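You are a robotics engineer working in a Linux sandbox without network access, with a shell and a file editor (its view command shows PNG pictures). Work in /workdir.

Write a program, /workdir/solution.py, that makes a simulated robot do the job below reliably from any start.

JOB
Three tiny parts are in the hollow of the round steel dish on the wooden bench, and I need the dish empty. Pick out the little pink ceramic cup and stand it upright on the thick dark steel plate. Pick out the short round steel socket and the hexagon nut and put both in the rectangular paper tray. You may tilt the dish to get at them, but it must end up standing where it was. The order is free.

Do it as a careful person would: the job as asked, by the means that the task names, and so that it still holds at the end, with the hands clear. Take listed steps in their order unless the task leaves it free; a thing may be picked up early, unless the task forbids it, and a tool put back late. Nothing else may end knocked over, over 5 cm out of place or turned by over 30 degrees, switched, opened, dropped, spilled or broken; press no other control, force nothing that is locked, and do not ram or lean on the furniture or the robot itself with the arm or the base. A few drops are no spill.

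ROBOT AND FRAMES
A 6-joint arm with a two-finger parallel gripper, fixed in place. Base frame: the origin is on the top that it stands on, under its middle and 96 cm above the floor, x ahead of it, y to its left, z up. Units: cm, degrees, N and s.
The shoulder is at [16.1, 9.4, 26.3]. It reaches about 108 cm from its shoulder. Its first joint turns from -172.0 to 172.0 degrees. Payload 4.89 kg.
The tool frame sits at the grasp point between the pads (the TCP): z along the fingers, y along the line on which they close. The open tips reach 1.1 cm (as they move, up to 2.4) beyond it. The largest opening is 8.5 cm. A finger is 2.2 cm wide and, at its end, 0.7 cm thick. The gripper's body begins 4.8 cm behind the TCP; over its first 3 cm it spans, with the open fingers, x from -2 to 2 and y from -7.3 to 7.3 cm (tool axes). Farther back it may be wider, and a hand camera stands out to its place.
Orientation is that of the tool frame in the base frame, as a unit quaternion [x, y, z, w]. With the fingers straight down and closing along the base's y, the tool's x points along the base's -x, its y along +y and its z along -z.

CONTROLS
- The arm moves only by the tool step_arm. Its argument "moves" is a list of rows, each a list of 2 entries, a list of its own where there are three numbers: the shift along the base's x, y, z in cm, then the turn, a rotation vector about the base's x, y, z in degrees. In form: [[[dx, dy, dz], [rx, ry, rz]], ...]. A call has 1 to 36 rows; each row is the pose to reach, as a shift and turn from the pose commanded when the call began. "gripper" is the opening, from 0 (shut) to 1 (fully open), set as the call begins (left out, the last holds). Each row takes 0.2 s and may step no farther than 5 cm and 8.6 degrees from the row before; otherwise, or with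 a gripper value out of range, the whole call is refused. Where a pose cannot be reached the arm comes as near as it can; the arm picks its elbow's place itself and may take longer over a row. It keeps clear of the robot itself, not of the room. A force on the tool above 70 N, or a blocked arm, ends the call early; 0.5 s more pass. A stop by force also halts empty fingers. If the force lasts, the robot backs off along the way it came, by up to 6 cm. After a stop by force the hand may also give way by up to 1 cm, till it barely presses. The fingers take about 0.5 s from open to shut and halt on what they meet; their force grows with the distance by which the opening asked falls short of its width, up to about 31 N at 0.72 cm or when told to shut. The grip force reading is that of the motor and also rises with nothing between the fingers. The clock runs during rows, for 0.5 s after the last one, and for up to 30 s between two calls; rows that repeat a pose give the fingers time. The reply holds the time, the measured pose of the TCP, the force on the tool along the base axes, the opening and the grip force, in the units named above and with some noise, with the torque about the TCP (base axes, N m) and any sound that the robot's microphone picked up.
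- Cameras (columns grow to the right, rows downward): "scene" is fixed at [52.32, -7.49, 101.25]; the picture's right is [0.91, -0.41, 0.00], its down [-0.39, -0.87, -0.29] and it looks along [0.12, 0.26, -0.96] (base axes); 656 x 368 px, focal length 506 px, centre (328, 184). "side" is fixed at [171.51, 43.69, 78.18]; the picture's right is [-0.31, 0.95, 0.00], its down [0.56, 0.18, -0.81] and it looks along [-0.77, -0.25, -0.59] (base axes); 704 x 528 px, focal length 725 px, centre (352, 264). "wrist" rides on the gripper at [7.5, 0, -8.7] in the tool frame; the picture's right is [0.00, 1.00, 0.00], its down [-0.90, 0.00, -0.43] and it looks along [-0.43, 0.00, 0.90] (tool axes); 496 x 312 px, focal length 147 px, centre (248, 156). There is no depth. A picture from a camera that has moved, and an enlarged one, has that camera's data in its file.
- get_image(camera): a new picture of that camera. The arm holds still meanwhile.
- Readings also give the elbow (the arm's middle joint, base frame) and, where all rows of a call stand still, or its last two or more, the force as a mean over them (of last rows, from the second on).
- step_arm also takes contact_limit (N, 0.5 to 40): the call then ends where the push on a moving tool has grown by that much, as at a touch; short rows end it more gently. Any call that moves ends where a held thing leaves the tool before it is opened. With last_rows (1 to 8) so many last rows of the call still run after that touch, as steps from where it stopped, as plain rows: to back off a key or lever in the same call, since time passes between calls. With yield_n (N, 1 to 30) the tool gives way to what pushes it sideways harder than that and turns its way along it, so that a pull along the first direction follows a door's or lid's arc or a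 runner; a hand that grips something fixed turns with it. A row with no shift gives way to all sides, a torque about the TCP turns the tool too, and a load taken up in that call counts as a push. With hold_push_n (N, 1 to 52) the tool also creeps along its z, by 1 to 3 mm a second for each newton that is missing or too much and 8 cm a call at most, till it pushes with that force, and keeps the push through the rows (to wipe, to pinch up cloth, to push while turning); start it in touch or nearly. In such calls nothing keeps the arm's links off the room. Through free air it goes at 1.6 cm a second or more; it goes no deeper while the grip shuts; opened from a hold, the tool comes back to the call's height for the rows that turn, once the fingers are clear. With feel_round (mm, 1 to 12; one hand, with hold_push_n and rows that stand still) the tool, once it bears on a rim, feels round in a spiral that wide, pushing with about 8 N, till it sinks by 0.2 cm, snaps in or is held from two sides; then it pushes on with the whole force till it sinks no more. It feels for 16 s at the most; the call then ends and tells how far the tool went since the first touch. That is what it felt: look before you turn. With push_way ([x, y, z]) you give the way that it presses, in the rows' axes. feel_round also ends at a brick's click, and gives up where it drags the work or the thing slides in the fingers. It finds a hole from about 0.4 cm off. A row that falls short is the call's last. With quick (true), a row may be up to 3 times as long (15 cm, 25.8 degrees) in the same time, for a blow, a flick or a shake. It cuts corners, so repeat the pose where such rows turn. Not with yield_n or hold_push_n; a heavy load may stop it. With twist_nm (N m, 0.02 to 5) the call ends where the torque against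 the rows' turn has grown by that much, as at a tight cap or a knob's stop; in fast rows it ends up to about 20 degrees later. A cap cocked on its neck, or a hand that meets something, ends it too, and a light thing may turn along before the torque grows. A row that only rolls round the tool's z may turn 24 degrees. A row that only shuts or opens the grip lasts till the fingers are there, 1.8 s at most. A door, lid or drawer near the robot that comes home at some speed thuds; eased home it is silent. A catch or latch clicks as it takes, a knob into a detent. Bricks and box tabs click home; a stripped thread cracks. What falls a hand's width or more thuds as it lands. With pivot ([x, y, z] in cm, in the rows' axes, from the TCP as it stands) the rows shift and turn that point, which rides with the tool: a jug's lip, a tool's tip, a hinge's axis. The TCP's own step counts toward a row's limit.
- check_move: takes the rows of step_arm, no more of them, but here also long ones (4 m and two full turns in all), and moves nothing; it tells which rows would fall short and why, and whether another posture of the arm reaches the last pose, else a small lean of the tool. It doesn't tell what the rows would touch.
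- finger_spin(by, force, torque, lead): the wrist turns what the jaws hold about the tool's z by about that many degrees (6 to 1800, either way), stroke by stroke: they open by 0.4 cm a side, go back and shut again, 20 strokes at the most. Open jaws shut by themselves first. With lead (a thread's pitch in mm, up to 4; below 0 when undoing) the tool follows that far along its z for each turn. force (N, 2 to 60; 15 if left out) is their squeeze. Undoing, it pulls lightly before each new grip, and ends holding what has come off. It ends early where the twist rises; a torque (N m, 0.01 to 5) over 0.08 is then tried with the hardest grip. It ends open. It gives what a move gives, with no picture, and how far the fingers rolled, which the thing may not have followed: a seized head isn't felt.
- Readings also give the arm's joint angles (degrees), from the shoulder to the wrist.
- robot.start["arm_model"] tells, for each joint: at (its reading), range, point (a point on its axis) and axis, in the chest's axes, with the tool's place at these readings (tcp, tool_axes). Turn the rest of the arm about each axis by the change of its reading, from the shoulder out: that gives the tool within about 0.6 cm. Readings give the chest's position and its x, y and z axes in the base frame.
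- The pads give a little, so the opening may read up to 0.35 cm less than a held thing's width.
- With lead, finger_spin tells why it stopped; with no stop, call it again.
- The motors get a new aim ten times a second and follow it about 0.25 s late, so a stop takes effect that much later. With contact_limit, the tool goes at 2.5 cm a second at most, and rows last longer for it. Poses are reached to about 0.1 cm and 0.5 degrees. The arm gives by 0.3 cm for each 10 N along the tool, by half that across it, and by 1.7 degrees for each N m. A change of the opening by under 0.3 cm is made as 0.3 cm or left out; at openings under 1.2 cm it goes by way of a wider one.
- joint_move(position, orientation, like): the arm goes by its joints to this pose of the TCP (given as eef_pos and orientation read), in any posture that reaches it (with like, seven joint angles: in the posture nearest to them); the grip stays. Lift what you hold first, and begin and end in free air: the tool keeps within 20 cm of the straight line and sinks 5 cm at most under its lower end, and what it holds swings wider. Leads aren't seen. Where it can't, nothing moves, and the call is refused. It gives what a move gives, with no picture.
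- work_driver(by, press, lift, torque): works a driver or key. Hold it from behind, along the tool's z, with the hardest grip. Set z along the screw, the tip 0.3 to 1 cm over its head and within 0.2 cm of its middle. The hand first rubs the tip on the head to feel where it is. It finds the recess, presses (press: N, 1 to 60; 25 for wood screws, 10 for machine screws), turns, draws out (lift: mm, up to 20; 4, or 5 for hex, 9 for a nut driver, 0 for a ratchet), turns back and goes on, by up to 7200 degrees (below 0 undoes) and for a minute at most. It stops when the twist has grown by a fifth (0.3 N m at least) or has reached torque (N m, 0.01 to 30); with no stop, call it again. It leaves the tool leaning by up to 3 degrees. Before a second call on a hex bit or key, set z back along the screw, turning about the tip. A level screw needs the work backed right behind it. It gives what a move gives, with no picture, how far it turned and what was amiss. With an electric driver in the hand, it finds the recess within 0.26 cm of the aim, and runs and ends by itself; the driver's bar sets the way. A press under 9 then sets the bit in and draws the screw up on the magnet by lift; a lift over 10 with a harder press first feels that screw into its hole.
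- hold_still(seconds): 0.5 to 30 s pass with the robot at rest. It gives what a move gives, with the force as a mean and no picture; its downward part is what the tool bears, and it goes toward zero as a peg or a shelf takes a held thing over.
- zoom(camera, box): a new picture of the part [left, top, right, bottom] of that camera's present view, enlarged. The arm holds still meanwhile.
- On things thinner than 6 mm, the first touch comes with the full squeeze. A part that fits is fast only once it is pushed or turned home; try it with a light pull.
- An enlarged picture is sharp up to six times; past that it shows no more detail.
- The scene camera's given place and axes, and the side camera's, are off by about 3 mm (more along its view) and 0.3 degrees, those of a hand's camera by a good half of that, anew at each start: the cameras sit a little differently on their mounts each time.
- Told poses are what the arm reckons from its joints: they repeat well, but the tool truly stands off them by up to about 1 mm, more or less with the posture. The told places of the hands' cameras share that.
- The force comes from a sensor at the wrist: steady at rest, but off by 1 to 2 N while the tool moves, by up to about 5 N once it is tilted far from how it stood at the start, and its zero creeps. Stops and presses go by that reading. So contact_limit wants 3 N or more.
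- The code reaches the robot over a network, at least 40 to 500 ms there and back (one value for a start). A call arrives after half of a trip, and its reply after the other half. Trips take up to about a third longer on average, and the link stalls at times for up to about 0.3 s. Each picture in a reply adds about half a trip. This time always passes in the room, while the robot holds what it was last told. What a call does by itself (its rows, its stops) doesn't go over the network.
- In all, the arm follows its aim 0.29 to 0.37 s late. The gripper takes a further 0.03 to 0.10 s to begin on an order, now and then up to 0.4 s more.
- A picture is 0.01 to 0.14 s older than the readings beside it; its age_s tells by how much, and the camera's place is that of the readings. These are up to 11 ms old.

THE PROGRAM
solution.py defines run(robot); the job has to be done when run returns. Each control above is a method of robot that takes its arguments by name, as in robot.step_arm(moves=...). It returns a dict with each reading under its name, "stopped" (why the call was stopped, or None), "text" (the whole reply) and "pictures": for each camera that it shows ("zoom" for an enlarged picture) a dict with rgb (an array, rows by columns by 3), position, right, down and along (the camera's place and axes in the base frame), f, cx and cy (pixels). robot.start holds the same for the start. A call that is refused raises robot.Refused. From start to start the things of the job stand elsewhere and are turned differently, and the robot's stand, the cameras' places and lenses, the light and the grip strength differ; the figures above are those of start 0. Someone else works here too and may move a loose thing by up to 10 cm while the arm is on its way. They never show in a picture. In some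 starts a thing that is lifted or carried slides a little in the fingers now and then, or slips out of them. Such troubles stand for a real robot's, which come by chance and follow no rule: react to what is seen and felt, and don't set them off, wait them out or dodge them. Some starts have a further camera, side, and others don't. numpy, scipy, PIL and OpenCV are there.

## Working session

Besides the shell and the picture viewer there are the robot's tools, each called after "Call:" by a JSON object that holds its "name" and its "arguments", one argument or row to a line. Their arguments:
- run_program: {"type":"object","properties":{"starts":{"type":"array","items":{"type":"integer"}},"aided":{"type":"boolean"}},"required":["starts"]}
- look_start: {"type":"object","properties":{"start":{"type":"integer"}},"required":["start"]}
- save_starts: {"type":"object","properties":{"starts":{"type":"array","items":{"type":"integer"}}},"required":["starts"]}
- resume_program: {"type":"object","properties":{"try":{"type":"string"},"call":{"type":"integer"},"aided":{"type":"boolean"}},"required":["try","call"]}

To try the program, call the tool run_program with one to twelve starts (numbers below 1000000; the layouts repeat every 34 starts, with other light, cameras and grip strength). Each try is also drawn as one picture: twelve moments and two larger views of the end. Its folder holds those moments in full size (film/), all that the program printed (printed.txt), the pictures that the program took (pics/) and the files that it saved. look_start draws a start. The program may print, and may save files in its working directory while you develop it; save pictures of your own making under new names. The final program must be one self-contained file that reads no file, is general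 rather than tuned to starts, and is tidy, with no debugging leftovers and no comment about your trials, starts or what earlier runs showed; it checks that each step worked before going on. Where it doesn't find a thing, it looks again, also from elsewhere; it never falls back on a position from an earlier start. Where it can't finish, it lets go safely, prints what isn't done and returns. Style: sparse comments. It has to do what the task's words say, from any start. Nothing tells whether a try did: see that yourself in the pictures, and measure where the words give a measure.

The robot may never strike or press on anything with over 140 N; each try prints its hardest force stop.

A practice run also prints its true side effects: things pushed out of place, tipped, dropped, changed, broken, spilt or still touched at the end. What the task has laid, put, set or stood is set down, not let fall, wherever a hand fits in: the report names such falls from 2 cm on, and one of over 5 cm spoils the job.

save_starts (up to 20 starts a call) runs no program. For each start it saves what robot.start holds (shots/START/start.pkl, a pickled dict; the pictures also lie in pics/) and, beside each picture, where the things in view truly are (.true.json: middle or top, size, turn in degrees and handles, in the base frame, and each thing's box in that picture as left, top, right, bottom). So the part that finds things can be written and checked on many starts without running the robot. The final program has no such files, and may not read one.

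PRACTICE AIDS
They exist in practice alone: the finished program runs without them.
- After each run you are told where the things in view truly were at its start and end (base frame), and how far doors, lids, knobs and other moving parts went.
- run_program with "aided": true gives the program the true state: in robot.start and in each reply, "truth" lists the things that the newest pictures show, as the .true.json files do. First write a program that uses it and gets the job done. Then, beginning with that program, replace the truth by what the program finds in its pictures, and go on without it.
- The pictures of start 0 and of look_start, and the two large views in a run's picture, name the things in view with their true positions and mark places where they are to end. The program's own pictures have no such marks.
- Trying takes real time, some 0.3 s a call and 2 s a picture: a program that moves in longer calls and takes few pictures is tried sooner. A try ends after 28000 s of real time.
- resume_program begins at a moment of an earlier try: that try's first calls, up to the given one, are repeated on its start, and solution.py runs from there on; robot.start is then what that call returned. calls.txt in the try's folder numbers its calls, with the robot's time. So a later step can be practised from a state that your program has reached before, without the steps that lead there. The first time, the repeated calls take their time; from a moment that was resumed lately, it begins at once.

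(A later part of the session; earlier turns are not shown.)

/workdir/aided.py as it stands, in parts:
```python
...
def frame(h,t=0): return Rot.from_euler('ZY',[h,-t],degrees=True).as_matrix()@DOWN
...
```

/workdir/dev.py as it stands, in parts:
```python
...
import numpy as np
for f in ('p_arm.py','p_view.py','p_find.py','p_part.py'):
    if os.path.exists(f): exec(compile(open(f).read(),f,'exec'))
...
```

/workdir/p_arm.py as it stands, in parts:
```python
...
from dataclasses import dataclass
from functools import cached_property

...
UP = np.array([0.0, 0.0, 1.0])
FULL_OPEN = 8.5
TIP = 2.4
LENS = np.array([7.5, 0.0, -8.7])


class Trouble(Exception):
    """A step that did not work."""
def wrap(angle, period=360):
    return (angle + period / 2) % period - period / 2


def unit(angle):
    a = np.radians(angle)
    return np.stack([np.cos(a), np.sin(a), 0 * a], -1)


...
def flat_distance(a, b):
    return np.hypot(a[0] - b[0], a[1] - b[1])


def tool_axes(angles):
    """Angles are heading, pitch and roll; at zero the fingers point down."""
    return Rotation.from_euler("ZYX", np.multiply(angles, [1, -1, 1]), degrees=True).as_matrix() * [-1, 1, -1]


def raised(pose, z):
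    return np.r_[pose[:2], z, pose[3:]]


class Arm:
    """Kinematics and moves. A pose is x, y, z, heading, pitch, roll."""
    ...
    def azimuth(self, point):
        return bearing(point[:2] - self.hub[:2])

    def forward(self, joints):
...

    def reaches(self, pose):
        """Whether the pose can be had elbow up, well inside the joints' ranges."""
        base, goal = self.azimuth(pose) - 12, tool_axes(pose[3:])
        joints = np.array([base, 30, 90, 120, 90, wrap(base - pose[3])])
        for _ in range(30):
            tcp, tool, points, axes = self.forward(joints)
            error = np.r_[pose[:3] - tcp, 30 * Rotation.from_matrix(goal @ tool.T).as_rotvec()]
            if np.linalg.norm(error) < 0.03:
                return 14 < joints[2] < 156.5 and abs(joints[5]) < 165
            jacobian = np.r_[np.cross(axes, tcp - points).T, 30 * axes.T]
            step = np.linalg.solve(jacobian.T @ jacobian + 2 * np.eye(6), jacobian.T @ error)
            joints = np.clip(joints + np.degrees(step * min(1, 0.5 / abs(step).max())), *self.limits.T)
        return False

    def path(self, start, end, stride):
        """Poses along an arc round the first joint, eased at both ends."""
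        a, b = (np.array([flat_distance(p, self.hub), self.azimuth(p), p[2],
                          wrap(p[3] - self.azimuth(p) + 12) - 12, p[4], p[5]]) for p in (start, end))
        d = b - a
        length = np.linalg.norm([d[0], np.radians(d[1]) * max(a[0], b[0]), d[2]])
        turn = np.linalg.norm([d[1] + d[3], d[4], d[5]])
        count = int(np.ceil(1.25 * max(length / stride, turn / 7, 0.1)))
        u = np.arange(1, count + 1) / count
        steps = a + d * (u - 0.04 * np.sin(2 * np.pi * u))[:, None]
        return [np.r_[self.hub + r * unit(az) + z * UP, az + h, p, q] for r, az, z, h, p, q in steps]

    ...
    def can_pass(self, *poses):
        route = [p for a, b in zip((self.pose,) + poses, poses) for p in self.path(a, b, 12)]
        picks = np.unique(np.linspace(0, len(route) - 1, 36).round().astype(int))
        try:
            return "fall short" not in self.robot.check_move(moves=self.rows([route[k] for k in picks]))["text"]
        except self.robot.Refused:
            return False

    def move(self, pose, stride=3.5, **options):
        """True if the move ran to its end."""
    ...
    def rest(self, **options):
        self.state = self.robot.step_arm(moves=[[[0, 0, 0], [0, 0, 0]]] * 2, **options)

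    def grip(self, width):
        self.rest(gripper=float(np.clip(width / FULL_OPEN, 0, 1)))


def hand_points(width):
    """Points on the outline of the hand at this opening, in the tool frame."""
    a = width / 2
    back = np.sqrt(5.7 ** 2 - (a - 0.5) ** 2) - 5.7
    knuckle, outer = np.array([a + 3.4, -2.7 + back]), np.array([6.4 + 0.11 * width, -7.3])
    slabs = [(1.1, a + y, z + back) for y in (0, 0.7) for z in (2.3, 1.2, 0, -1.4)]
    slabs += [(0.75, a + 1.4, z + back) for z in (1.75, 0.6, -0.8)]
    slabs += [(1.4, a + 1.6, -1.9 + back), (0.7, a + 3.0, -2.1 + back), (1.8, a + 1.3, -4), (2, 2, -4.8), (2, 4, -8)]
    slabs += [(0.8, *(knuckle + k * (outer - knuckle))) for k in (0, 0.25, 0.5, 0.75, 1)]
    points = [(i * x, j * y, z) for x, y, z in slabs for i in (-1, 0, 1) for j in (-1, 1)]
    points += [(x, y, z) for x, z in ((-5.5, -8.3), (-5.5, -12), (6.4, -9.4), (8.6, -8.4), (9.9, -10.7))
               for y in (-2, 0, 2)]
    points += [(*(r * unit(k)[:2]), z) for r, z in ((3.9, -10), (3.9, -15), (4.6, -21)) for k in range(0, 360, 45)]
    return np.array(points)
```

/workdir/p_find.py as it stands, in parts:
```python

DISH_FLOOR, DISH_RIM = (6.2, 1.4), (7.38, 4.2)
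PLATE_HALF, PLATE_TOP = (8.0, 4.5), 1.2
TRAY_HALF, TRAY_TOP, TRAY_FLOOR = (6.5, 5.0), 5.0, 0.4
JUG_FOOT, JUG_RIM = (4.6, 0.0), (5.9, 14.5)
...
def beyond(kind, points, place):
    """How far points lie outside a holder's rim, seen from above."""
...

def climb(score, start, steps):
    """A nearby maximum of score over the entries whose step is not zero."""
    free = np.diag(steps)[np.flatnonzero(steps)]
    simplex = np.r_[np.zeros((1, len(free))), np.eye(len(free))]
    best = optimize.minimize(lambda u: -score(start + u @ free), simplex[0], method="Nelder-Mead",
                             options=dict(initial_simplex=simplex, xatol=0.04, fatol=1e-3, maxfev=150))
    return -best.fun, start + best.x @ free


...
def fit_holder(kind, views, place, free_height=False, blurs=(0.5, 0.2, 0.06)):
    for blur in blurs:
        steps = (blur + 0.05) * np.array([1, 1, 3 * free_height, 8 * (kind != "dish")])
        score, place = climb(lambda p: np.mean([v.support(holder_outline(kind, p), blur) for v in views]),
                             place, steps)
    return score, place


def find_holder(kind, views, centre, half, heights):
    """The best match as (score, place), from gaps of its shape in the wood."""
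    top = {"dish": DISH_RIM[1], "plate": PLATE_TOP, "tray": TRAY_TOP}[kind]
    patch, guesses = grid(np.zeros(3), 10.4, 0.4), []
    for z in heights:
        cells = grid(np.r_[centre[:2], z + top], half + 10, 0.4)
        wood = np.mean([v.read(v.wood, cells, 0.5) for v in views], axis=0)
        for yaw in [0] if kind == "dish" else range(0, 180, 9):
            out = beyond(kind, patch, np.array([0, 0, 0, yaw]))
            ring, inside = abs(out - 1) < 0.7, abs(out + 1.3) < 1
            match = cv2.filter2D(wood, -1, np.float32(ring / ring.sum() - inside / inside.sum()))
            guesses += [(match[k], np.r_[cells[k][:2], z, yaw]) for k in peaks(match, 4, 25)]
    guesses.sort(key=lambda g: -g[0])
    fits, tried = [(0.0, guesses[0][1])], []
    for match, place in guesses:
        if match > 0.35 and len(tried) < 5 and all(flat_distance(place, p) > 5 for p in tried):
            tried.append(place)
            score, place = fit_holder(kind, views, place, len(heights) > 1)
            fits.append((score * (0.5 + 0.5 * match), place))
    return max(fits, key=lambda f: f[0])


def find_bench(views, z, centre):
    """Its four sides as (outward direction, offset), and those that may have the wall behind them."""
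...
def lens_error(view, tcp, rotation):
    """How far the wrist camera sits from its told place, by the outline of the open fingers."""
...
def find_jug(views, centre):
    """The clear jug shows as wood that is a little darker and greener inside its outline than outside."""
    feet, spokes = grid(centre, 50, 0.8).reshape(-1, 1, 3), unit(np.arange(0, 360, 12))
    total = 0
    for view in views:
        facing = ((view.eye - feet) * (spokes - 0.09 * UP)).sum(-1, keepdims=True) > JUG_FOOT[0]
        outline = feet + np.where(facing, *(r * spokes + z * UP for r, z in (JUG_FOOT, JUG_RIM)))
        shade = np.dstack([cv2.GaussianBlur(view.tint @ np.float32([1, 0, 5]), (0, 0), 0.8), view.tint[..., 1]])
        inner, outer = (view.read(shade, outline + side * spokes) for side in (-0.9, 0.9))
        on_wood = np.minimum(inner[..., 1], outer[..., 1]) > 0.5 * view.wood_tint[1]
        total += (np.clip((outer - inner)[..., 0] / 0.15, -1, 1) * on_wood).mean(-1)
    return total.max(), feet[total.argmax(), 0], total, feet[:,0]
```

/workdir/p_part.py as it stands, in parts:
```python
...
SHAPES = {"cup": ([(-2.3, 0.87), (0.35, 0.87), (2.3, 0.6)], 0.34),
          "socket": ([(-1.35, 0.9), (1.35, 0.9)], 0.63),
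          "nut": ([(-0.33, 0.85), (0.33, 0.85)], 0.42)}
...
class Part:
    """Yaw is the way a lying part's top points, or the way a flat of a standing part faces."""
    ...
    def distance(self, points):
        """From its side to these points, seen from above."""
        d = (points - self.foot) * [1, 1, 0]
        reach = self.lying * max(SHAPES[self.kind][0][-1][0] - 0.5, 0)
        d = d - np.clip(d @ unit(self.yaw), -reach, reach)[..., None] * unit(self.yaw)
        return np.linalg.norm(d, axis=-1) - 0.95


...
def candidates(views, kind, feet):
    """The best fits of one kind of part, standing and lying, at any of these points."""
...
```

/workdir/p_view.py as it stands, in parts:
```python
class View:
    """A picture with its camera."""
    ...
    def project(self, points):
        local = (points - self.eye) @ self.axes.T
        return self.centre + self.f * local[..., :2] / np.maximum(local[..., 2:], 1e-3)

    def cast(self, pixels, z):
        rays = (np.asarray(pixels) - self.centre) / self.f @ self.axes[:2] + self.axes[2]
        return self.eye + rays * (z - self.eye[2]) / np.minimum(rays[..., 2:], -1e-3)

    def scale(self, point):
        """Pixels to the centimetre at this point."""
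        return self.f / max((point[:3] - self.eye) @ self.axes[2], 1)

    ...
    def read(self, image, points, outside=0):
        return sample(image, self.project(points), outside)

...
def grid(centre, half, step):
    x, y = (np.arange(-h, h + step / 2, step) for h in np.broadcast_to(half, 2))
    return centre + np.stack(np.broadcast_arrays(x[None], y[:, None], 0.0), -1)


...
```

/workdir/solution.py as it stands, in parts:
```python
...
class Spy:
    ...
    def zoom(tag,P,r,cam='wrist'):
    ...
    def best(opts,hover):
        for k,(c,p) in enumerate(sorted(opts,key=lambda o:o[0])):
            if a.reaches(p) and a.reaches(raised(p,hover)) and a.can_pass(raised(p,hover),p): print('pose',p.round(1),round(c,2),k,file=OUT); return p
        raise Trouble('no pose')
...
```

View /workdir/tmp/s.png

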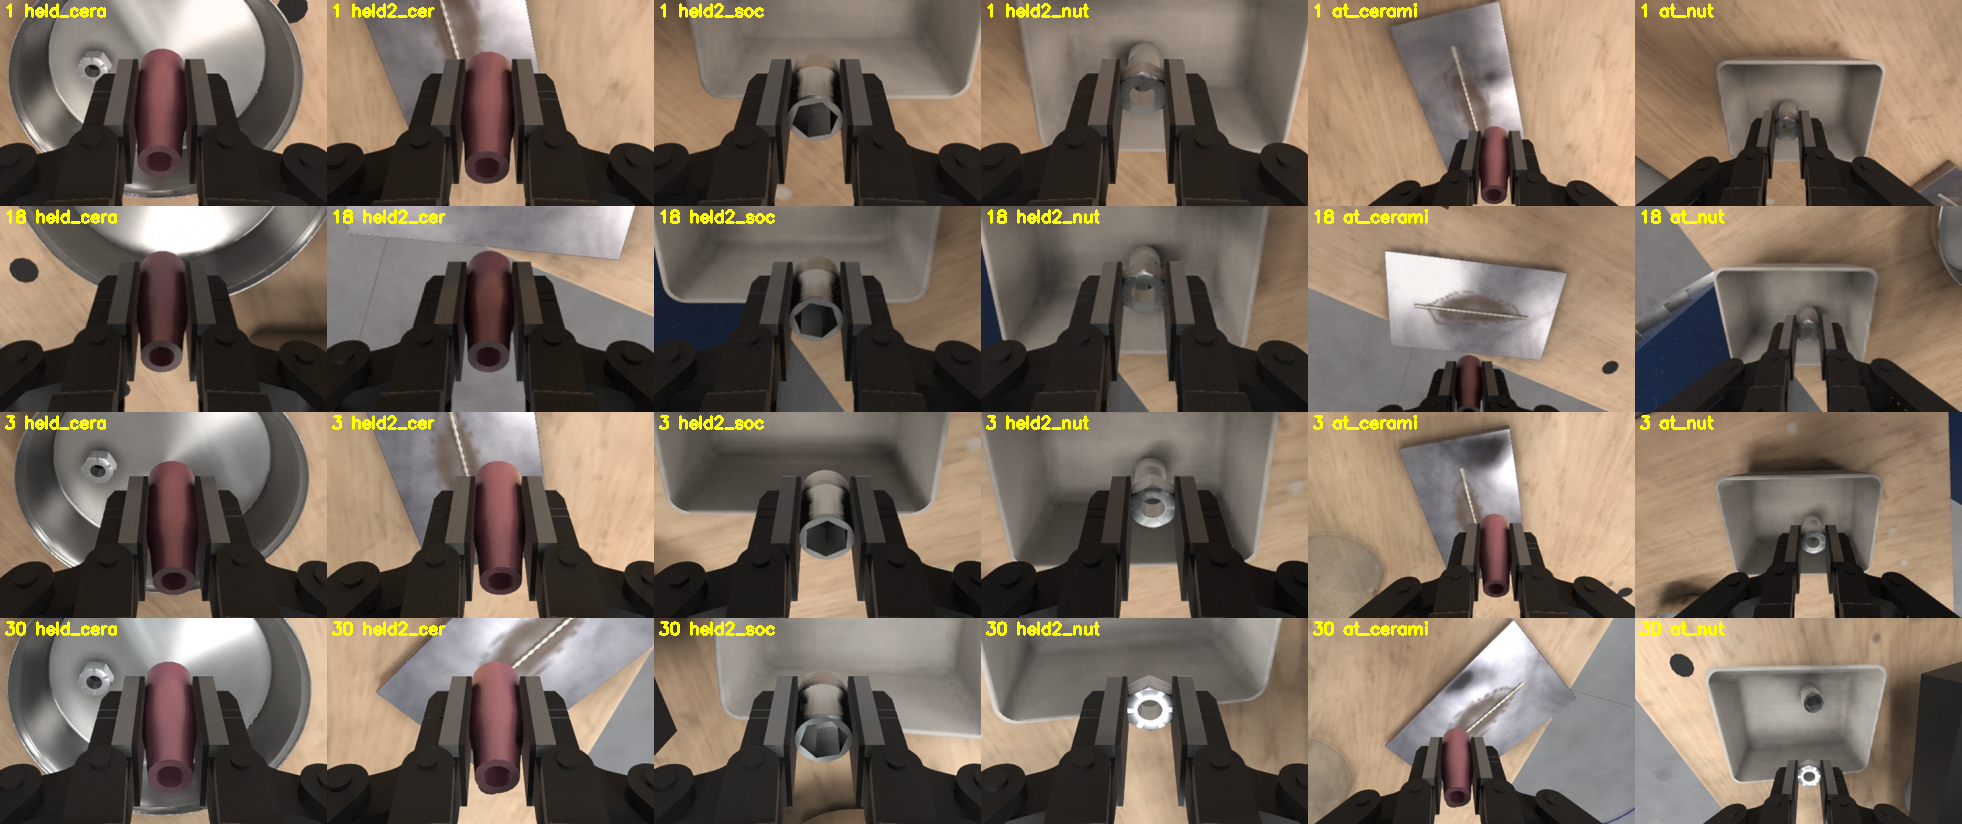

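```bash
cd /workdir && python - <<'EOF'
s=open('p_find.py').read()
s=s.replace("    return total.max(), feet[total.argmax(), 0], total, feet[:,0]\n","")
s=s.replace("    total = 0\n","    fits = []\n").replace("        total += (np.clip((outer - inner)[..., 0] / 0.15, -1, 1) * on_wood).mean(-1)\n",
"""        scores = (np.clip((outer - inner)[..., 0] / 0.15, -1, 1) * on_wood).mean(-1)
        fits.append((scores.max(), feet[scores.argmax(), 0]))
    return best(fits)
""")
s=s.replace("return max(fits, key=lambda f: f[0])","return best(fits)")
s=s.replace("def climb(score","def best(fits):\n    return max(fits, key=lambda fit: fit[0])\n\n\ndef climb(score")
s=s.replace("""    best = optimize.minimize(lambda u: -score(start + u @ free), simplex[0], method="Nelder-Mead",
                             options=dict(initial_simplex=simplex, xatol=0.04, fatol=1e-3, maxfev=150))
    return -best.fun, start + best.x @ free""","""    top = optimize.minimize(lambda u: -score(start + u @ free), simplex[0], method="Nelder-Mead",
                            options=dict(initial_simplex=simplex, xatol=0.04, fatol=1e-3, maxfev=150))
    return -top.fun, start + top.x @ free""")
s=s.replace("DISH_FLOOR, DISH_RIM = (6.2, 1.4), (7.38, 4.2)","DISH_FLOOR, DISH_RIM = (6.2, 1.4), (7.38, 4.2)")
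open('p_find.py','w').write(s)

s=open('p_arm.py').read()
a=s.index('    def reaches'); b=s.index('    def path')
s=s[:a]+'''    def links(self, pose):
        """Balls (centre, radius) round the joints at this pose, elbow up; None if it is out of reach."""
        base, goal = self.azimuth(pose) - 12, tool_axes(pose[3:])
        joints = np.array([base, 30, 90, 120, 90, wrap(base - pose[3])])
        for _ in range(25):
            tcp, tool, points, axes = self.forward(joints)
            error = np.r_[pose[:3] - tcp, 30 * Rotation.from_matrix(goal @ tool.T).as_rotvec()]
            if np.linalg.norm(error) < 0.03:
                if not (14 < joints[2] < 156.5 and abs(joints[5]) < 165):
                    return None
                return [(points[k] + along * axes[k], radius) for k, along, radius in JOINT_BALLS]
            jacobian = np.r_[np.cross(axes, tcp - points).T, 30 * axes.T]
            step = np.linalg.solve(jacobian.T @ jacobian + 2 * np.eye(6), jacobian.T @ error)
            joints = np.clip(joints + np.degrees(step * min(1, 0.5 / abs(step).max())), *self.limits.T)
        return None

'''+s[b:]
s=s.replace("LENS = np.array([7.5, 0.0, -8.7])\n","LENS = np.array([7.5, 0.0, -8.7])\n# Joint, distance along its axis, radius.\nJOINT_BALLS = [(2, -1, 6.5), (2, 15, 6.5), (3, 2.8, 4.5), (4, 0, 6.5), (5, -10, 6.5)]\n")
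s=s.replace("from functools import cached_property","from functools import cache, cached_property")
s=s.replace("def hand_points(width):","@cache\ndef hand_points(width):")
open('p_arm.py','w').write(s)
EOF
cat > p_job.py <<'EOF'


FLOORS = {"dish": DISH_FLOOR[1], "plate": PLATE_TOP, "tray": TRAY_FLOOR, "bench": 0.0}
TARGETS = {"cup": "plate", "socket": "tray", "nut": "tray"}
HOVER = 10.5
OPEN_TO_PICK, OPEN_TO_LEAVE = 3.3, 2.8
HOLDER_SEEN, PART_SEEN, JUG_SEEN = 0.3, 0.22, 0.56


class Bench:
    """What is known to stand on the bench."""

    def __init__(self):
        self.z, self.jug = None, None
        self.holders, self.parts, self.sides, self.walls = {}, {}, [], []

    def holder_of(self, point):
        return next((k for k, place in self.holders.items() if beyond(k, point, place) < -0.3), "bench")

    def done(self, kind):
        part = self.parts.get(kind)
        return bool(part) and self.holder_of(part.foot) == TARGETS[kind] and not (kind == "cup" and part.lying)

    def room(self, pose, width, skip=None):
        """The least gap between the hand and what rises from the bench."""
        points = pose[:3] + hand_points(width) @ tool_axes(pose[3:]).T
        height, gaps = points[:, 2] - self.z, [np.full(1, 99.0)]
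        for kind, place in self.holders.items():
            out = beyond(kind, points, place)
            if kind == "plate":
                gaps.append(np.maximum(out, 3 * (height - PLATE_TOP)))
            else:
                top, lean = (DISH_RIM[1], 1.25) if kind == "dish" else (TRAY_TOP, 1.3)
                inner_wall = np.interp(height, [FLOORS[kind], top], [-lean, -0.3])
                gaps.append(np.max([inner_wall - out, out - 0.15, height - top], axis=0))
        for part in self.parts.values():
            if part.kind != skip:
                gaps.append(np.maximum(part.distance(points), points[:, 2] - part.foot[2] - 2 * part.rise))
        if self.jug is not None:
            gaps.append(np.maximum((flat_distance(points.T, self.jug) - 7) / 3, height - JUG_RIM[1]))
        return np.concatenate(gaps).min()

    def wall_gap(self, pose, links):
        hand = pose[:3] + hand_points(FULL_OPEN) @ tool_axes(pose[3:]).T
        return min(offset - max((hand @ n).max(), *(centre @ n + radius for centre, radius in links))
                   for n, offset in self.walls)


@dataclass
class Hold:
    """A part in the fingers: its middle and its long axis in the tool frame."""
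    part: Part
    grasp: np.ndarray
    middle: np.ndarray
    axis: np.ndarray

    @classmethod
    def of(cls, part, grasp):
        rotation = tool_axes(grasp[3:])
        return cls(part, grasp, (part.middle - grasp[:3]) @ rotation, part.axes[2] @ rotation)

    @property
    def upright_pitch(self):
        return np.degrees(np.arctan2(-self.axis[0], -self.axis[2]))

    def resting(self, spot, angles):
        """The pose at which the part, or else the hand, meets the ground at this spot."""
        rotation, (end, radius) = tool_axes(angles), SHAPES[self.part.kind][0][0]
        middle, steep = rotation @ self.middle, min(abs(rotation[2] @ self.axis), 1)
        below = max(radius * np.sqrt(1 - steep ** 2) - end * steep - middle[2], -(hand_points(1.8) @ rotation[2]).min())
        return np.r_[(spot - middle)[:2], spot[2] + below, angles]


def grasp_pose(part, heading, pitch, shift):
    """The pads' lowest corner stays just off the ground, and their overlap is centred on the part."""
    gap, tilt = np.clip(0.33 * part.rise, 0.2, 0.8), np.radians(abs(pitch)) + 1e-6
    bite = part.rise + 0.15 - gap
    ahead = min(bite / np.sin(tilt), 2.2) / np.cos(tilt) / 2 - bite * np.tan(tilt)
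    side = 1 if pitch >= 0 else -1
    corner = part.foot + gap * UP + (shift - side * ahead) * unit(heading)
    if part.kind == "cup" and part.lying:
        corner -= 0.5 * unit(part.yaw)
    return np.r_[corner - tool_axes([heading, pitch, 0]) @ [1.1 * side, 0, TIP], heading, pitch, 0]


class Job:
    def __init__(self, robot):
        self.robot, self.arm, self.bench = robot, Arm(robot), Bench()
        self.mount = View(robot.start["pictures"]["wrist"]), self.arm.pose[:3], self.arm.rotation
        self.lens_error, self.hold, self.bare = np.zeros(3), None, []

    # Moving

    def posture_gap(self, pose):
        links = self.arm.links(pose)
        return self.bench.wall_gap(pose, links) if links else -np.inf

    def way_to(self, goal):
        """The lowest way that keeps off everything, as a list of poses; None if there is none."""
        here, width = self.arm.pose, round(self.arm.width, 1)
        room = min(1.8, self.bench.room(here, width) - 0.2, self.bench.room(goal, width) - 0.2)
        gap = min(-0.5, self.posture_gap(here) - 0.3)
        for level in self.bench.z + np.array([HOVER, 14, 20, 26]):
            way = [raised(p, level) for p in (here, goal) if p[2] < level - 0.5] + [goal]
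            poses = [p for a, b in zip([here] + way, way) for p in self.arm.path(a, b, 3)]
            if all(self.bench.room(p, width) >= room for p in poses) and all(self.posture_gap(p) >= gap for p in poses[::2]):
                return way
        return None

    def feasible(self, options, width, skip=None):
        """The options (cost, pose) that leave hand and arm room, cheapest first."""
        rated = [(cost + 1.5 * max(0, 1 - room), pose) for cost, pose in options
                 if (room := self.bench.room(pose, width, skip)) > -0.15]
        return (option for option in sorted(rated, key=lambda option: option[0]) if self.posture_gap(option[1]) > -0.3)

    def approach(self, options, width, skip=None):
        """Go to the best option, or to hover over it if it lies low."""
        for _, pose in itertools.islice(self.feasible(options, width, skip), 40):
            way = self.way_to(raised(pose, max(pose[2], self.bench.z + HOVER)))
            if way and self.arm.can_pass(*way, pose):
                for point in way:
                    self.go(point, 2.5 if self.hold else 3.5)
                return pose
        raise Trouble("found no way there")

    def go(self, pose, stride, **options):
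        if not self.arm.move(pose, stride, **options) or self.dropped():
            raise Trouble("the move was cut short")

    def dropped(self):
        return self.hold and self.arm.width < 0.5

    def rise(self):
        pose = self.arm.pose
        if pose[2] < self.bench.z + HOVER - 0.5:
            self.arm.move(raised(pose, self.bench.z + HOVER), 1.5)

    # Looking

    def picture(self, point=None, radius=None):
        """A wrist picture, enlarged round the point if one is given."""
        rotation = self.arm.rotation
        if point is None:
            view = View(self.robot.get_image(camera="wrist")["pictures"]["wrist"])
        else:
            first, tcp, axes = self.mount
            point = tcp + axes @ ((point[:3] - self.arm.pose[:3]) @ rotation)
            half = radius * first.scale(point)
            middle = np.clip(first.project(point), 8, first.size - 8)
            box = np.clip([middle - half, middle + half], 0, first.size)
            view = View(self.robot.zoom(camera="wrist", box=[int(v) for v in box.flat])["pictures"]["zoom"])
        view.eye += rotation @ self.lens_error
        return view

    def look(self, point, radius, others=(), height=23, back=4):
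        """Take a picture of this place from a stand that differs from the other views'."""
        out, point, options = self.arm.azimuth(point), np.r_[point[:2], self.bench.z + 1], []
        for pitch, roll in itertools.product((0, 10, 20, 30, 40, -12, -24), (0, -12, 12, -24, 24)):
            rotation = tool_axes([out, pitch, roll])
            for side, behind, above in itertools.product((-4, 4, 0, -9, 9), (0, 5, 10, 16, 24, -6, -12), (0, 5, 12)):
                lens = point + side * unit(out + 90) - (back + behind) * unit(out) + (height + above - 1) * UP
                x, y, z = (point - lens) @ rotation
                if 0 < -x / z < 0.36 and abs(y / z) < 0.5 and all(np.linalg.norm(lens - v.eye) > 7 for v in others):
                    cost = 0.1 * (abs(abs(side) - 4) + abs(behind) + above) + 0.02 * (abs(pitch) + abs(roll))
                    pose = np.r_[lens - rotation @ LENS, out, pitch, roll]
                    if pose[2] > self.bench.z + HOVER and self.bench.room(pose, FULL_OPEN) > 1.5:
                        options.append((cost + 0.002 * flat_distance(pose, self.arm.pose), pose))
        self.approach(options, FULL_OPEN)
        return self.picture(point, radius) if radius else self.picture()

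    def fixed_views(self):
        names = [name for name in self.robot.start["pictures"] if name != "wrist"]
        return [View(self.robot.get_image(camera=name)["pictures"][name]) for name in names]

    def search(self, kind, views, centre, heights):
        score, place = best(find_holder(kind, [view], centre, 70, heights) for view in views)
        if score > HOLDER_SEEN:
            self.bench.holders[kind] = place
        return score > HOLDER_SEEN

    def survey(self):
        bench, scene = self.bench, View(self.robot.start["pictures"]["scene"])
        centre, views = scene.cast(scene.centre, 0), [scene]
        for turn in (0, 15, -15, None):
            if self.search("dish", views, centre, range(-20, 13, 4)):
                break
            if turn is None:
                raise Trouble("the dish was not found")
            out = self.arm.azimuth(centre) + turn
            self.arm.move(np.r_[self.arm.hub + 55 * unit(out) + 30 * UP, out, 15, 0])
            views = self.fixed_views() + [self.picture()]
        dish = bench.holders["dish"]
        bench.z = dish[2]
        self.map_bench(views)
        if self.arm.pose[2] < bench.z + 20:
            self.go(raised(self.arm.pose, bench.z + 21), 3.5)
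        self.arm.grip(FULL_OPEN)
        overview = self.look(dish, None, height=34)
        score, error = lens_error(overview, self.arm.pose[:3], self.arm.rotation)
        if score > 0.4:
            self.lens_error = error
            overview.eye += self.arm.rotation @ error
        close = [self.look(dish, 12, height=29)]
        close.append(self.look(dish, 12, close, height=29))
        score, dish = best(fit_holder("dish", close, dish + [0, 0, dz, 0], True) for dz in (-3, -1.5, 0, 1.5))
        if score < HOLDER_SEEN:
            raise Trouble("the dish could not be measured")
        bench.z, bench.holders["dish"] = dish[2], dish
        views = [scene, overview]
        for kind in ("plate", "tray"):
            for reach in (25, -25, None):
                if self.search(kind, views, dish, [bench.z]):
                    break
                if reach is None:
                    raise Trouble(f"the {kind} was not found")
                views += [self.look(dish[:3] + reach * unit(self.arm.azimuth(dish)), None, height=36)] + self.fixed_views()
        self.map_bench(views)
        views.append(self.look(bench.holders["plate"], None, height=36, back=14))
        self.track("plate", views[-1:])
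        self.map_bench(views)
        self.bare = views

    def map_bench(self, views):
        bench, dish = self.bench, self.bench.holders["dish"]
        bench.sides, walls = find_bench(views, bench.z, dish)
        bench.walls = [(n, offset) for n, offset in walls if len(walls) == 1 or offset - self.arm.hub @ n > 15]
        score, jug = find_jug(views, np.r_[dish[:2], bench.z])
        bench.jug = jug if score > JUG_SEEN else None

    def track(self, kind, views):
        """Find a holder again near where it was; returns how far it is from there."""
        bench, old = self.bench, self.bench.holders[kind]
        guesses = [old, find_holder(kind, views, old, 12, [bench.z])[1]]
        score, place = best(fit_holder(kind, views, guess) for guess in guesses)
        if score < HOLDER_SEEN:
            return np.inf
        turn = wrap(place[3] - old[3], 180)
        for part in bench.parts.values():
            if bench.holder_of(part.foot) == kind and flat_distance(old, place) > 1:
                part.foot = place[:3] + Rotation.from_euler("z", turn, degrees=True).apply(part.foot - old[:3])
        bench.holders[kind] = place
        return flat_distance(old, place) + 0.05 * abs(turn)

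    def inspect(self, holder, kinds, sure=PART_SEEN):
        """Look into a holder from two stands, then from others if a part that should be there isn't seen."""
        bench, views = self.bench, []
        for _ in range(3):
            views.append(self.look(bench.holders[holder], 10.5, views))
            if self.track(holder, views[-1:]) > 3:
                self.track(holder, [self.picture()])
                views = [self.look(bench.holders[holder], 10.5)]
            if len(views) > 1:
                self.track(holder, views[-2:])
                place = bench.holders[holder]
                feet = grid(place[:3] + FLOORS[holder] * UP, 9, 0.3).reshape(-1, 3)
                expected = [k for k in kinds if k in bench.parts and bench.holder_of(bench.parts[k].foot) == holder]
                found = self.identify(views[-2:], kinds, feet[beyond(holder, feet, place) < -0.3 - 1.2 * (holder != "plate")], sure)
                bench.parts.update(found)
                if all(k in found for k in expected):
                    return found
        for kind in set(expected) - set(found):
            del bench.parts[kind]
        return found

    @staticmethod
    def identify(views, kinds, feet, sure):
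        found = {}
        fits = [(part.score * (0.85 if part.lying else 1), part) for kind in kinds for part in candidates(views, kind, feet)]
        for score, part in sorted(fits, key=lambda fit: -fit[0]):
            if score > sure and part.kind not in found and all(p.distance(part.foot) > 0.4 for p in found.values()):
                found[part.kind] = part
        return found

    def locate(self, kind):
        bench = self.bench
        last = bench.holder_of(bench.parts[kind].foot) if kind in bench.parts else "dish"
        for holder in dict.fromkeys([last, "dish", TARGETS[kind], "plate", "tray"]):
            if holder != "bench":
                kinds = [k for k in TARGETS if k == kind or k not in bench.parts or bench.holder_of(bench.parts[k].foot) == holder]
                if kind in self.inspect(holder, kinds):
                    return bench.parts[kind]
        raise Trouble(f"the {kind} was not found")

    # Handling

    def plate_options(self, hold):
        place, pitch = self.bench.holders["plate"], hold.upright_pitch
        for u, v, turn in itertools.product(np.linspace(-6, 6, 9), (-2.5, 2.5), (0, -25, 25, -60, 60, -90, 90)):
            spot = place[:3] + u * unit(place[3]) + v * unit(place[3] + 90) + PLATE_TOP * UP
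            yield 0.004 * abs(turn) + 0.012 * u * u, hold.resting(spot, [self.arm.azimuth(spot) + turn, pitch, 0])

    def tray_options(self, hold):
        place = self.bench.holders["tray"]
        out, pitch = self.arm.azimuth(place), hold.grasp[4] if abs(hold.grasp[4]) < 20 else 0
        leans = [(0, 0)] + [(lean, way) for lean in (9, 17, 25) for way in (90, 135, 180, 225, 270)]
        for (lean, way), heading in itertools.product(leans, place[3] + np.arange(0, 360, 30)):
            turn = np.radians(out + way - heading)
            angles = [heading, lean * np.cos(turn) if lean else pitch, lean * np.sin(turn)]
            pose = hold.resting(place[:3] + TRAY_FLOOR * UP, angles)
            for u, v in itertools.product((-2.4, 0, 2.4), (-1.8, 0, 1.8)):
                shift = u * unit(place[3]) + v * unit(place[3] + 90)
                others = [p.distance(place[:3] + shift) for p in self.bench.parts.values() if p.kind != hold.part.kind]
                if min(others, default=9) > 1.7:
                    yield 0.03 * lean + 0.002 * abs(wrap(heading - out)) + 0.3 * (u == v == 0), pose + np.r_[shift, 0, 0, 0]

    def grasp_options(self, part):
        out = self.arm.azimuth(part.foot)
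        pitches = {pitch: 0.02 * abs(pitch) for pitch in (0, 8, 16, -8, -16)}
        if part.kind == "cup":
            pitches = {}
            for pitch in (0, 10, 20, 26, 32, 37, 42, -10, -20):
                hold = Hold.of(part, grasp_pose(part, out, pitch, 0))
                option = next(self.feasible(self.plate_options(hold), OPEN_TO_LEAVE, "cup"), None)
                if option:
                    pitches[pitch] = 0.02 * abs(pitch) + option[0]
        for turn in range(0, 360, 180 if part.lying else 10):
            heading = part.yaw + turn
            skew = abs(wrap(turn - 30, 60)) * (part.kind == "nut" and not part.lying)
            for pitch, shift in itertools.product(pitches, (0, -0.3, 0.3, -0.6, 0.6)):
                cost = pitches[pitch] + 0.002 * abs(wrap(heading - out)) + 0.015 * skew + 0.9 * abs(shift)
                yield cost, grasp_pose(part, heading, pitch, shift)

    def pick(self, part):
        self.arm.grip(OPEN_TO_PICK)
        grasp = self.approach(self.grasp_options(part), OPEN_TO_PICK, part.kind)
        for above in (2 * part.rise + 1.5, 0):
            self.go(raised(grasp, grasp[2] + above), 1, contact_limit=4)
            seen = fit_part([self.picture(part.middle, 4)], part)
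            if seen.score < 0.6 * PART_SEEN or flat_distance(seen.foot, part.foot) > 0.5:
                raise Trouble(f"the {part.kind} is no longer where it was")
            if above:
                grasp[:3] += seen.foot - part.foot
            part = seen
        self.arm.grip(0)
        if not 1.3 < self.arm.width < 2.15:
            raise Trouble(f"the fingers missed the {part.kind}")
        self.hold = Hold.of(part, self.arm.pose)
        del self.bench.parts[part.kind]
        self.go(raised(grasp, self.bench.z + HOVER), 1.5)

    def put(self, holder):
        for _ in range(4):
            options = self.plate_options(self.hold) if holder == "plate" else self.tray_options(self.hold)
            pose = self.approach(options, OPEN_TO_LEAVE)
            moved = self.track(holder, [self.picture(self.bench.holders[holder], 15)])
            if moved == np.inf:
                self.track(holder, [self.look(self.bench.holders[holder], None, height=28)])
            if moved < 0.4 and self.set_down(pose):
                return
        raise Trouble(f"the {self.hold.part.kind} could not be set down")

    def set_down(self, pose):
        """Lower the part until it is felt to rest at the right height, and let go."""
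        arm, hold = self.arm, self.hold
        if arm.move(raised(pose, pose[2] + 1.3), 1, contact_limit=4):
            touched = not arm.move(raised(pose, pose[2] - 0.9), 0.25, contact_limit=3)
            if touched and not self.dropped():
                spot = arm.pose[:3] + arm.rotation @ hold.middle
                arm.move(raised(arm.pose, arm.pose[2] + 0.15))
                arm.grip(OPEN_TO_LEAVE)
                spot[2] = self.bench.z + FLOORS[self.bench.holder_of(spot)]
                self.hold = None
                self.rise()
                self.bench.parts[hold.part.kind] = Part(hold.part.kind, spot, 0, False)
                arm.grip(FULL_OPEN)
                return True
        self.go(raised(arm.pose, self.bench.z + HOVER), 1.5)
        return False

    def let_go(self):
        """Put a held part back where it was taken, and get the open hand clear."""
        self.arm.rest()
        if self.hold and not self.dropped():
            self.rise()
            self.set_down(self.approach([(0, self.hold.grasp)], OPEN_TO_LEAVE))
        self.hold = None
        if self.arm.width < OPEN_TO_LEAVE:
            self.arm.grip(OPEN_TO_LEAVE)
        self.rise()
        self.arm.grip(FULL_OPEN)

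    def work(self):
        bench, tries = self.bench, dict.fromkeys(TARGETS, 0)
        self.survey()
        while todo := [kind for kind in TARGETS if not bench.done(kind) and tries[kind] < 6]:
            kind = min(todo, key=lambda k: tries[k] // 2)
            tries[kind] += 1
            try:
                part = self.locate(kind)
                if not bench.done(kind):
                    self.pick(part)
                    self.put(TARGETS[kind])
                    self.inspect(TARGETS[kind], [k for k in TARGETS if bench.done(k) and TARGETS[k] == TARGETS[kind]])
            except Trouble as trouble:
                print(f"{kind}: {trouble}")
                self.let_go()
        self.inspect("dish", list(TARGETS), 0.28)


def run(robot):
    job = Job(robot)
    try:
        job.work()
    except (Trouble, robot.Refused) as trouble:
        print(f"Stopped: {trouble}")
    left = [kind for kind in TARGETS if not job.bench.done(kind)]
    print("Not done: " + ", ".join(left) if left else "Done.")
EOF
cat > t_spy.py <<'EOF'


import pickle,sys,time,traceback
LOG=[];OUT=open('trace.txt','w')
NAME={'cup':'ceramic nozzle','socket':'socket','nut':'nut'}
def log(*a): print(*a,file=OUT,flush=True)
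class Spy:
    def __init__(s,r): s.r=r; s.start=r.start; s.Refused=r.Refused; s.T={t['name']:t for t in r.start.get('truth',[])}; s.rel=None; s.job=None; s.n=0
    def __getattr__(s,n):
        def f(**kw):
            fr=sys._getframe(1); tag=[]
            while fr and fr.f_code.co_name!='work': tag.append(fr.f_code.co_name); fr=fr.f_back
            tag='/'.join(tag[::-1]); held=s.job.hold and NAME[s.job.hold.part.kind]
            r=getattr(s.r,n)(**kw); s.n+=1
            if n=='check_move':
                if 'fall short' in r['text']: log('  check_move short',tag,r['text'][:150].replace('\n',' '))
                return r
            for t in r.get('truth',[]):
                o=s.T.get(t['name'])
                if o and 'size' in t and t['name']!=held and np.linalg.norm(np.array(o['centre'])-t['centre'])>.4:
                    m=f"MOVED {t['name']} {o['centre']} -> {t['centre']} tilt {t['tilt']} in {tag} tcp {r.get('eef_pos')}"; log(m)
                s.T[t['name']]=t
            if n=='step_arm':
                rel=None
                if held and held in s.T:
                    rel=Rotation.from_quat(r['orientation']).inv().apply(np.array(s.T[held]['centre'])-r['eef_pos']).round(2)
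                    if s.rel is not None and np.linalg.norm(rel-s.rel)>.25: log('SLIDE',held,tag,s.rel,rel,'at',s.T[held]['centre'],'tilt',s.T[held]['tilt'],'w',r['grip_width'])
                s.rel=rel
                extra=[l for l in r['text'].split('\n')[11:] if 'chest' not in l and 'joints allow' not in l and 'stopped' not in l]
                ang=(Rotation.from_matrix(Rotation.from_quat(r['orientation']).as_matrix()*[-1,1,-1]).as_euler('ZYX',degrees=True)*[1,-1,1]).round()
                log(s.n,r['time'],tag,r['eef_pos'],ang,r['force'],r['grip_width'],(r['stopped'] or '')[:90],extra or '',rel if rel is not None else '',s.T[held]['tilt'] if held in s.T else '')
                if any(w in r['text'] for w in ('blocked','leant','hardest','thud')): print('!!',tag,r['text'][-200:].replace('\n',' '))
            if r.get('pictures'):
                log(s.n,'pic',len(LOG),tag); LOG.append(dict(tag=tag,pics=r['pictures'],truth=dict(s.T),pose=s.job.arm.pose,width=s.job.arm.width,err=s.job.lens_error,z=s.job.bench.z))
            return r
        return f
def _short(r):
    if isinstance(r,Part): return f'{r.kind}({r.score:.2f} {r.foot.round(2)} y{r.yaw:.0f} {"L" if r.lying else "U"})'
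    if isinstance(r,dict): return {k:_short(v) for k,v in r.items()}
    if isinstance(r,(tuple,list)): return [_short(v) for v in r]
    if isinstance(r,np.ndarray): return r.round(2).tolist()
    return round(float(r),2) if isinstance(r,(float,np.floating)) else r if isinstance(r,(str,bool,type(None))) else '.'
def _logged(f,name,only=None):
    def g(*a,**k):
        t=time.process_time(); r=f(*a,**k)
        if not only or sys._getframe(1).f_code.co_name in only: log('   >',name,[x for x in a if isinstance(x,str)] or '',_short(r),'%.1fs'%(time.process_time()-t))
        return r
    return g
for _n in ('find_jug','lens_error','find_bench','candidates'): globals()[_n]=_logged(globals()[_n],_n)
fit_part=_logged(fit_part,'fit_part',('pick',)); best=_logged(best,'best',('track','survey','search'))
for _n in ('track','inspect','approach'): setattr(Job,_n,_logged(getattr(Job,_n),_n))
_init=Job.__init__
def _init2(self,robot): robot.job=self; _init(self,robot)
Job.__init__=_init2
_run=run
def run(robot):
    try: _run(Spy(robot))
    except Exception: print(traceback.format_exc()[-900:])
    finally: pickle.dump(LOG,open('log.pkl','wb')); OUT.close()
EOF
cat > mk.sh <<'EOF'
#!/bin/bash
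cd /workdir
cat p_arm.py p_view.py p_find.py p_part.py p_job.py > solution.py
[ "$1" = spy ] && cat t_spy.py >> solution.py
python -c "import ast;ast.parse(open('solution.py').read())" && wc -l solution.py
EOF
chmod +x mk.sh; ./mk.sh spy; sed -i "s/'p_part.py')/'p_part.py','p_job.py')/" dev.py
```

```text
962 solution.py
```

Call:
{"name": "run_program", "arguments": {
  "starts": [0,3],
  "aided": true
}}

```text
start 0: the program ran to its end; ended at 174 s after 109 calls; force stops 0; side effects: none; picture: runs/008_start0/film.png
truly, at the start (base frame, cm): ceramic nozzle middle [80.0, 22.0, -4.2], turned 0.0 degrees; thick steel plate middle [99.6, 21.0, -7.4], turned -114.0 degrees; socket middle [86.0, 20.0, -5.2], turned 0.0 degrees; paper tray middle [54.4, 13.0, -5.5], turned -35.0 degrees; nut middle [81.0, 17.0, -6.2], turned 0.0 degrees
truly, at the end (base frame, cm): ceramic nozzle middle [97.4, 22.0, -4.4], turned 32.0 degrees; thick steel plate middle [99.6, 21.0, -7.4], turned -114.0 degrees; socket middle [53.3, 11.1, -6.2], turned 44.0 degrees; paper tray middle [54.4, 13.0, -5.5], turned -35.0 degrees; nut middle [55.4, 14.6, -7.2], turned -5.0 degrees; steel parts dish middle [83.0, 20.0, -5.9], turned 0.0 degrees; measuring jug middle [118.0, 15.6, -0.7], turned 180.0 degrees
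Done.

start 3: the program ran to its end; ended at 187 s after 127 calls; force stops 0; side effects: none; picture: runs/008_start3/film.png
truly, at the start (base frame, cm): ceramic nozzle middle [72.0, 3.8, -4.2], turned 0.0 degrees; thick steel plate middle [102.5, 11.9, -7.4], turned 18.0 degrees; socket middle [78.0, 1.8, -5.2], turned 0.0 degrees; paper tray middle [55.5, -11.4, -5.5], turned -17.0 degrees; nut middle [73.0, -1.2, -6.2], turned 0.0 degrees
truly, at the end (base frame, cm): ceramic nozzle middle [100.6, 13.8, -4.4], turned 28.0 degrees; thick steel plate middle [102.5, 11.9, -7.4], turned 18.0 degrees; socket middle [55.9, -9.6, -6.2], turned -48.0 degrees; paper tray middle [55.5, -11.4, -5.5], turned -18.0 degrees; nut middle [54.9, -13.0, -7.2], turned 11.0 degrees; steel parts dish middle [75.0, 1.8, -5.9], turned 0.0 degrees; measuring jug middle [110.0, -2.6, -0.7], turned 180.0 degrees
socket: the socket is no longer where it was
!! put/set_down/move rearm leant on something, up to 53 N chest position: [-0.01, 0.01, 26.31] chest axes: [[1.0, 0.0, 0.0002], [0.0, 1.0, -0.0003], [-0.0002, 0.0003, 1.0]] hardest press of base, trunk or arm so far: 42 N
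!! put/set_down/move ], [0.0, 0.0001, 1.0]] hardest press of base, trunk or arm so far: 66 N stops so far: 1 stopped in row 7: the arm was blocked (forearm on something outside); the commanded pose is now the measured one
!! put/set_down/move rearm leant on something, up to 9 N chest position: [-0.01, 0.0, 26.31] chest axes: [[1.0, 0.0, 0.0], [0.0, 1.0, 0.0], [0.0, 0.0, 1.0]] hardest press of base, trunk or arm so far: 66 N stops so far: 1
!! put/set_down/grip/rest out the tool's z of: [270.0, -70.0] chest position: [-0.01, 0.0, 26.31] chest axes: [[1.0, 0.0, 0.0], [0.0, 1.0, 0.0], [0.0, 0.0, 1.0]] hardest press of base, trunk or arm so far: 66 N stops so far: 1
!! put/set_down/rise/move out the tool's z of: [270.0, -70.0] chest position: [-0.01, 0.0, 26.31] chest axes: [[1.0, 0.0, 0.0], [0.0, 1.0, 0.0], [0.0, 0.0, 1.0]] hardest press of base, trunk or arm so far: 66 N stops so far: 1
!! put/set_down/grip/rest out the tool's z of: [270.0, -70.0] chest position: [-0.01, 0.0, 26.31] chest axes: [[1.0, 0.0, 0.0], [0.0, 1.0, 0.0], [0.0, 0.0, 1.0]] hardest press of base, trunk or arm so far: 66 N stops so far: 1
!! g/inspect/look/g/approach/go/move ut the tool's z of: [180.0, -160.0] chest position: [-0.01, 0.0, 26.31] chest axes: [[1.0, 0.0, 0.0], [0.0, 1.0, 0.0], [0.0, 0.0, 1.0]] hardest press of base, trunk or arm so far: 66 N stops so far: 1
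!! g/inspect/look/g/approach/go/move ut the tool's z of: [190.0, -160.0] chest position: [-0.01, 0.0, 26.31] chest axes: [[1.0, 0.0, 0.0], [0.0, 1.0, 0.0], [0.0, 0.0, 1.0]] hardest press of base, trunk or arm so far: 66 N stops so far: 1
!! g/inspect/look/g/approach/go/move tool's z of: [180.0, -160.0] chest position: [-0.01, 0.0, 26.31] chest axes: [[1.0, 0.0001, 0.0], [-0.0001, 1.0, 0.0], [0.0, 0.0, 1.0]] hardest press of base, trunk or arm so far: 66 N stops so far: 1
!! g/inspect/look/g/approach/go/move tool's z of: [180.0, -160.0] chest position: [-0.01, 0.0, 26.31] chest axes: [[1.0, 0.0001, 0.0], [-0.0001, 1.0, 0.0], [0.0, 0.0, 1.0]] hardest press of base, trunk or arm so far: 66 N stops so far: 1
Done.
```

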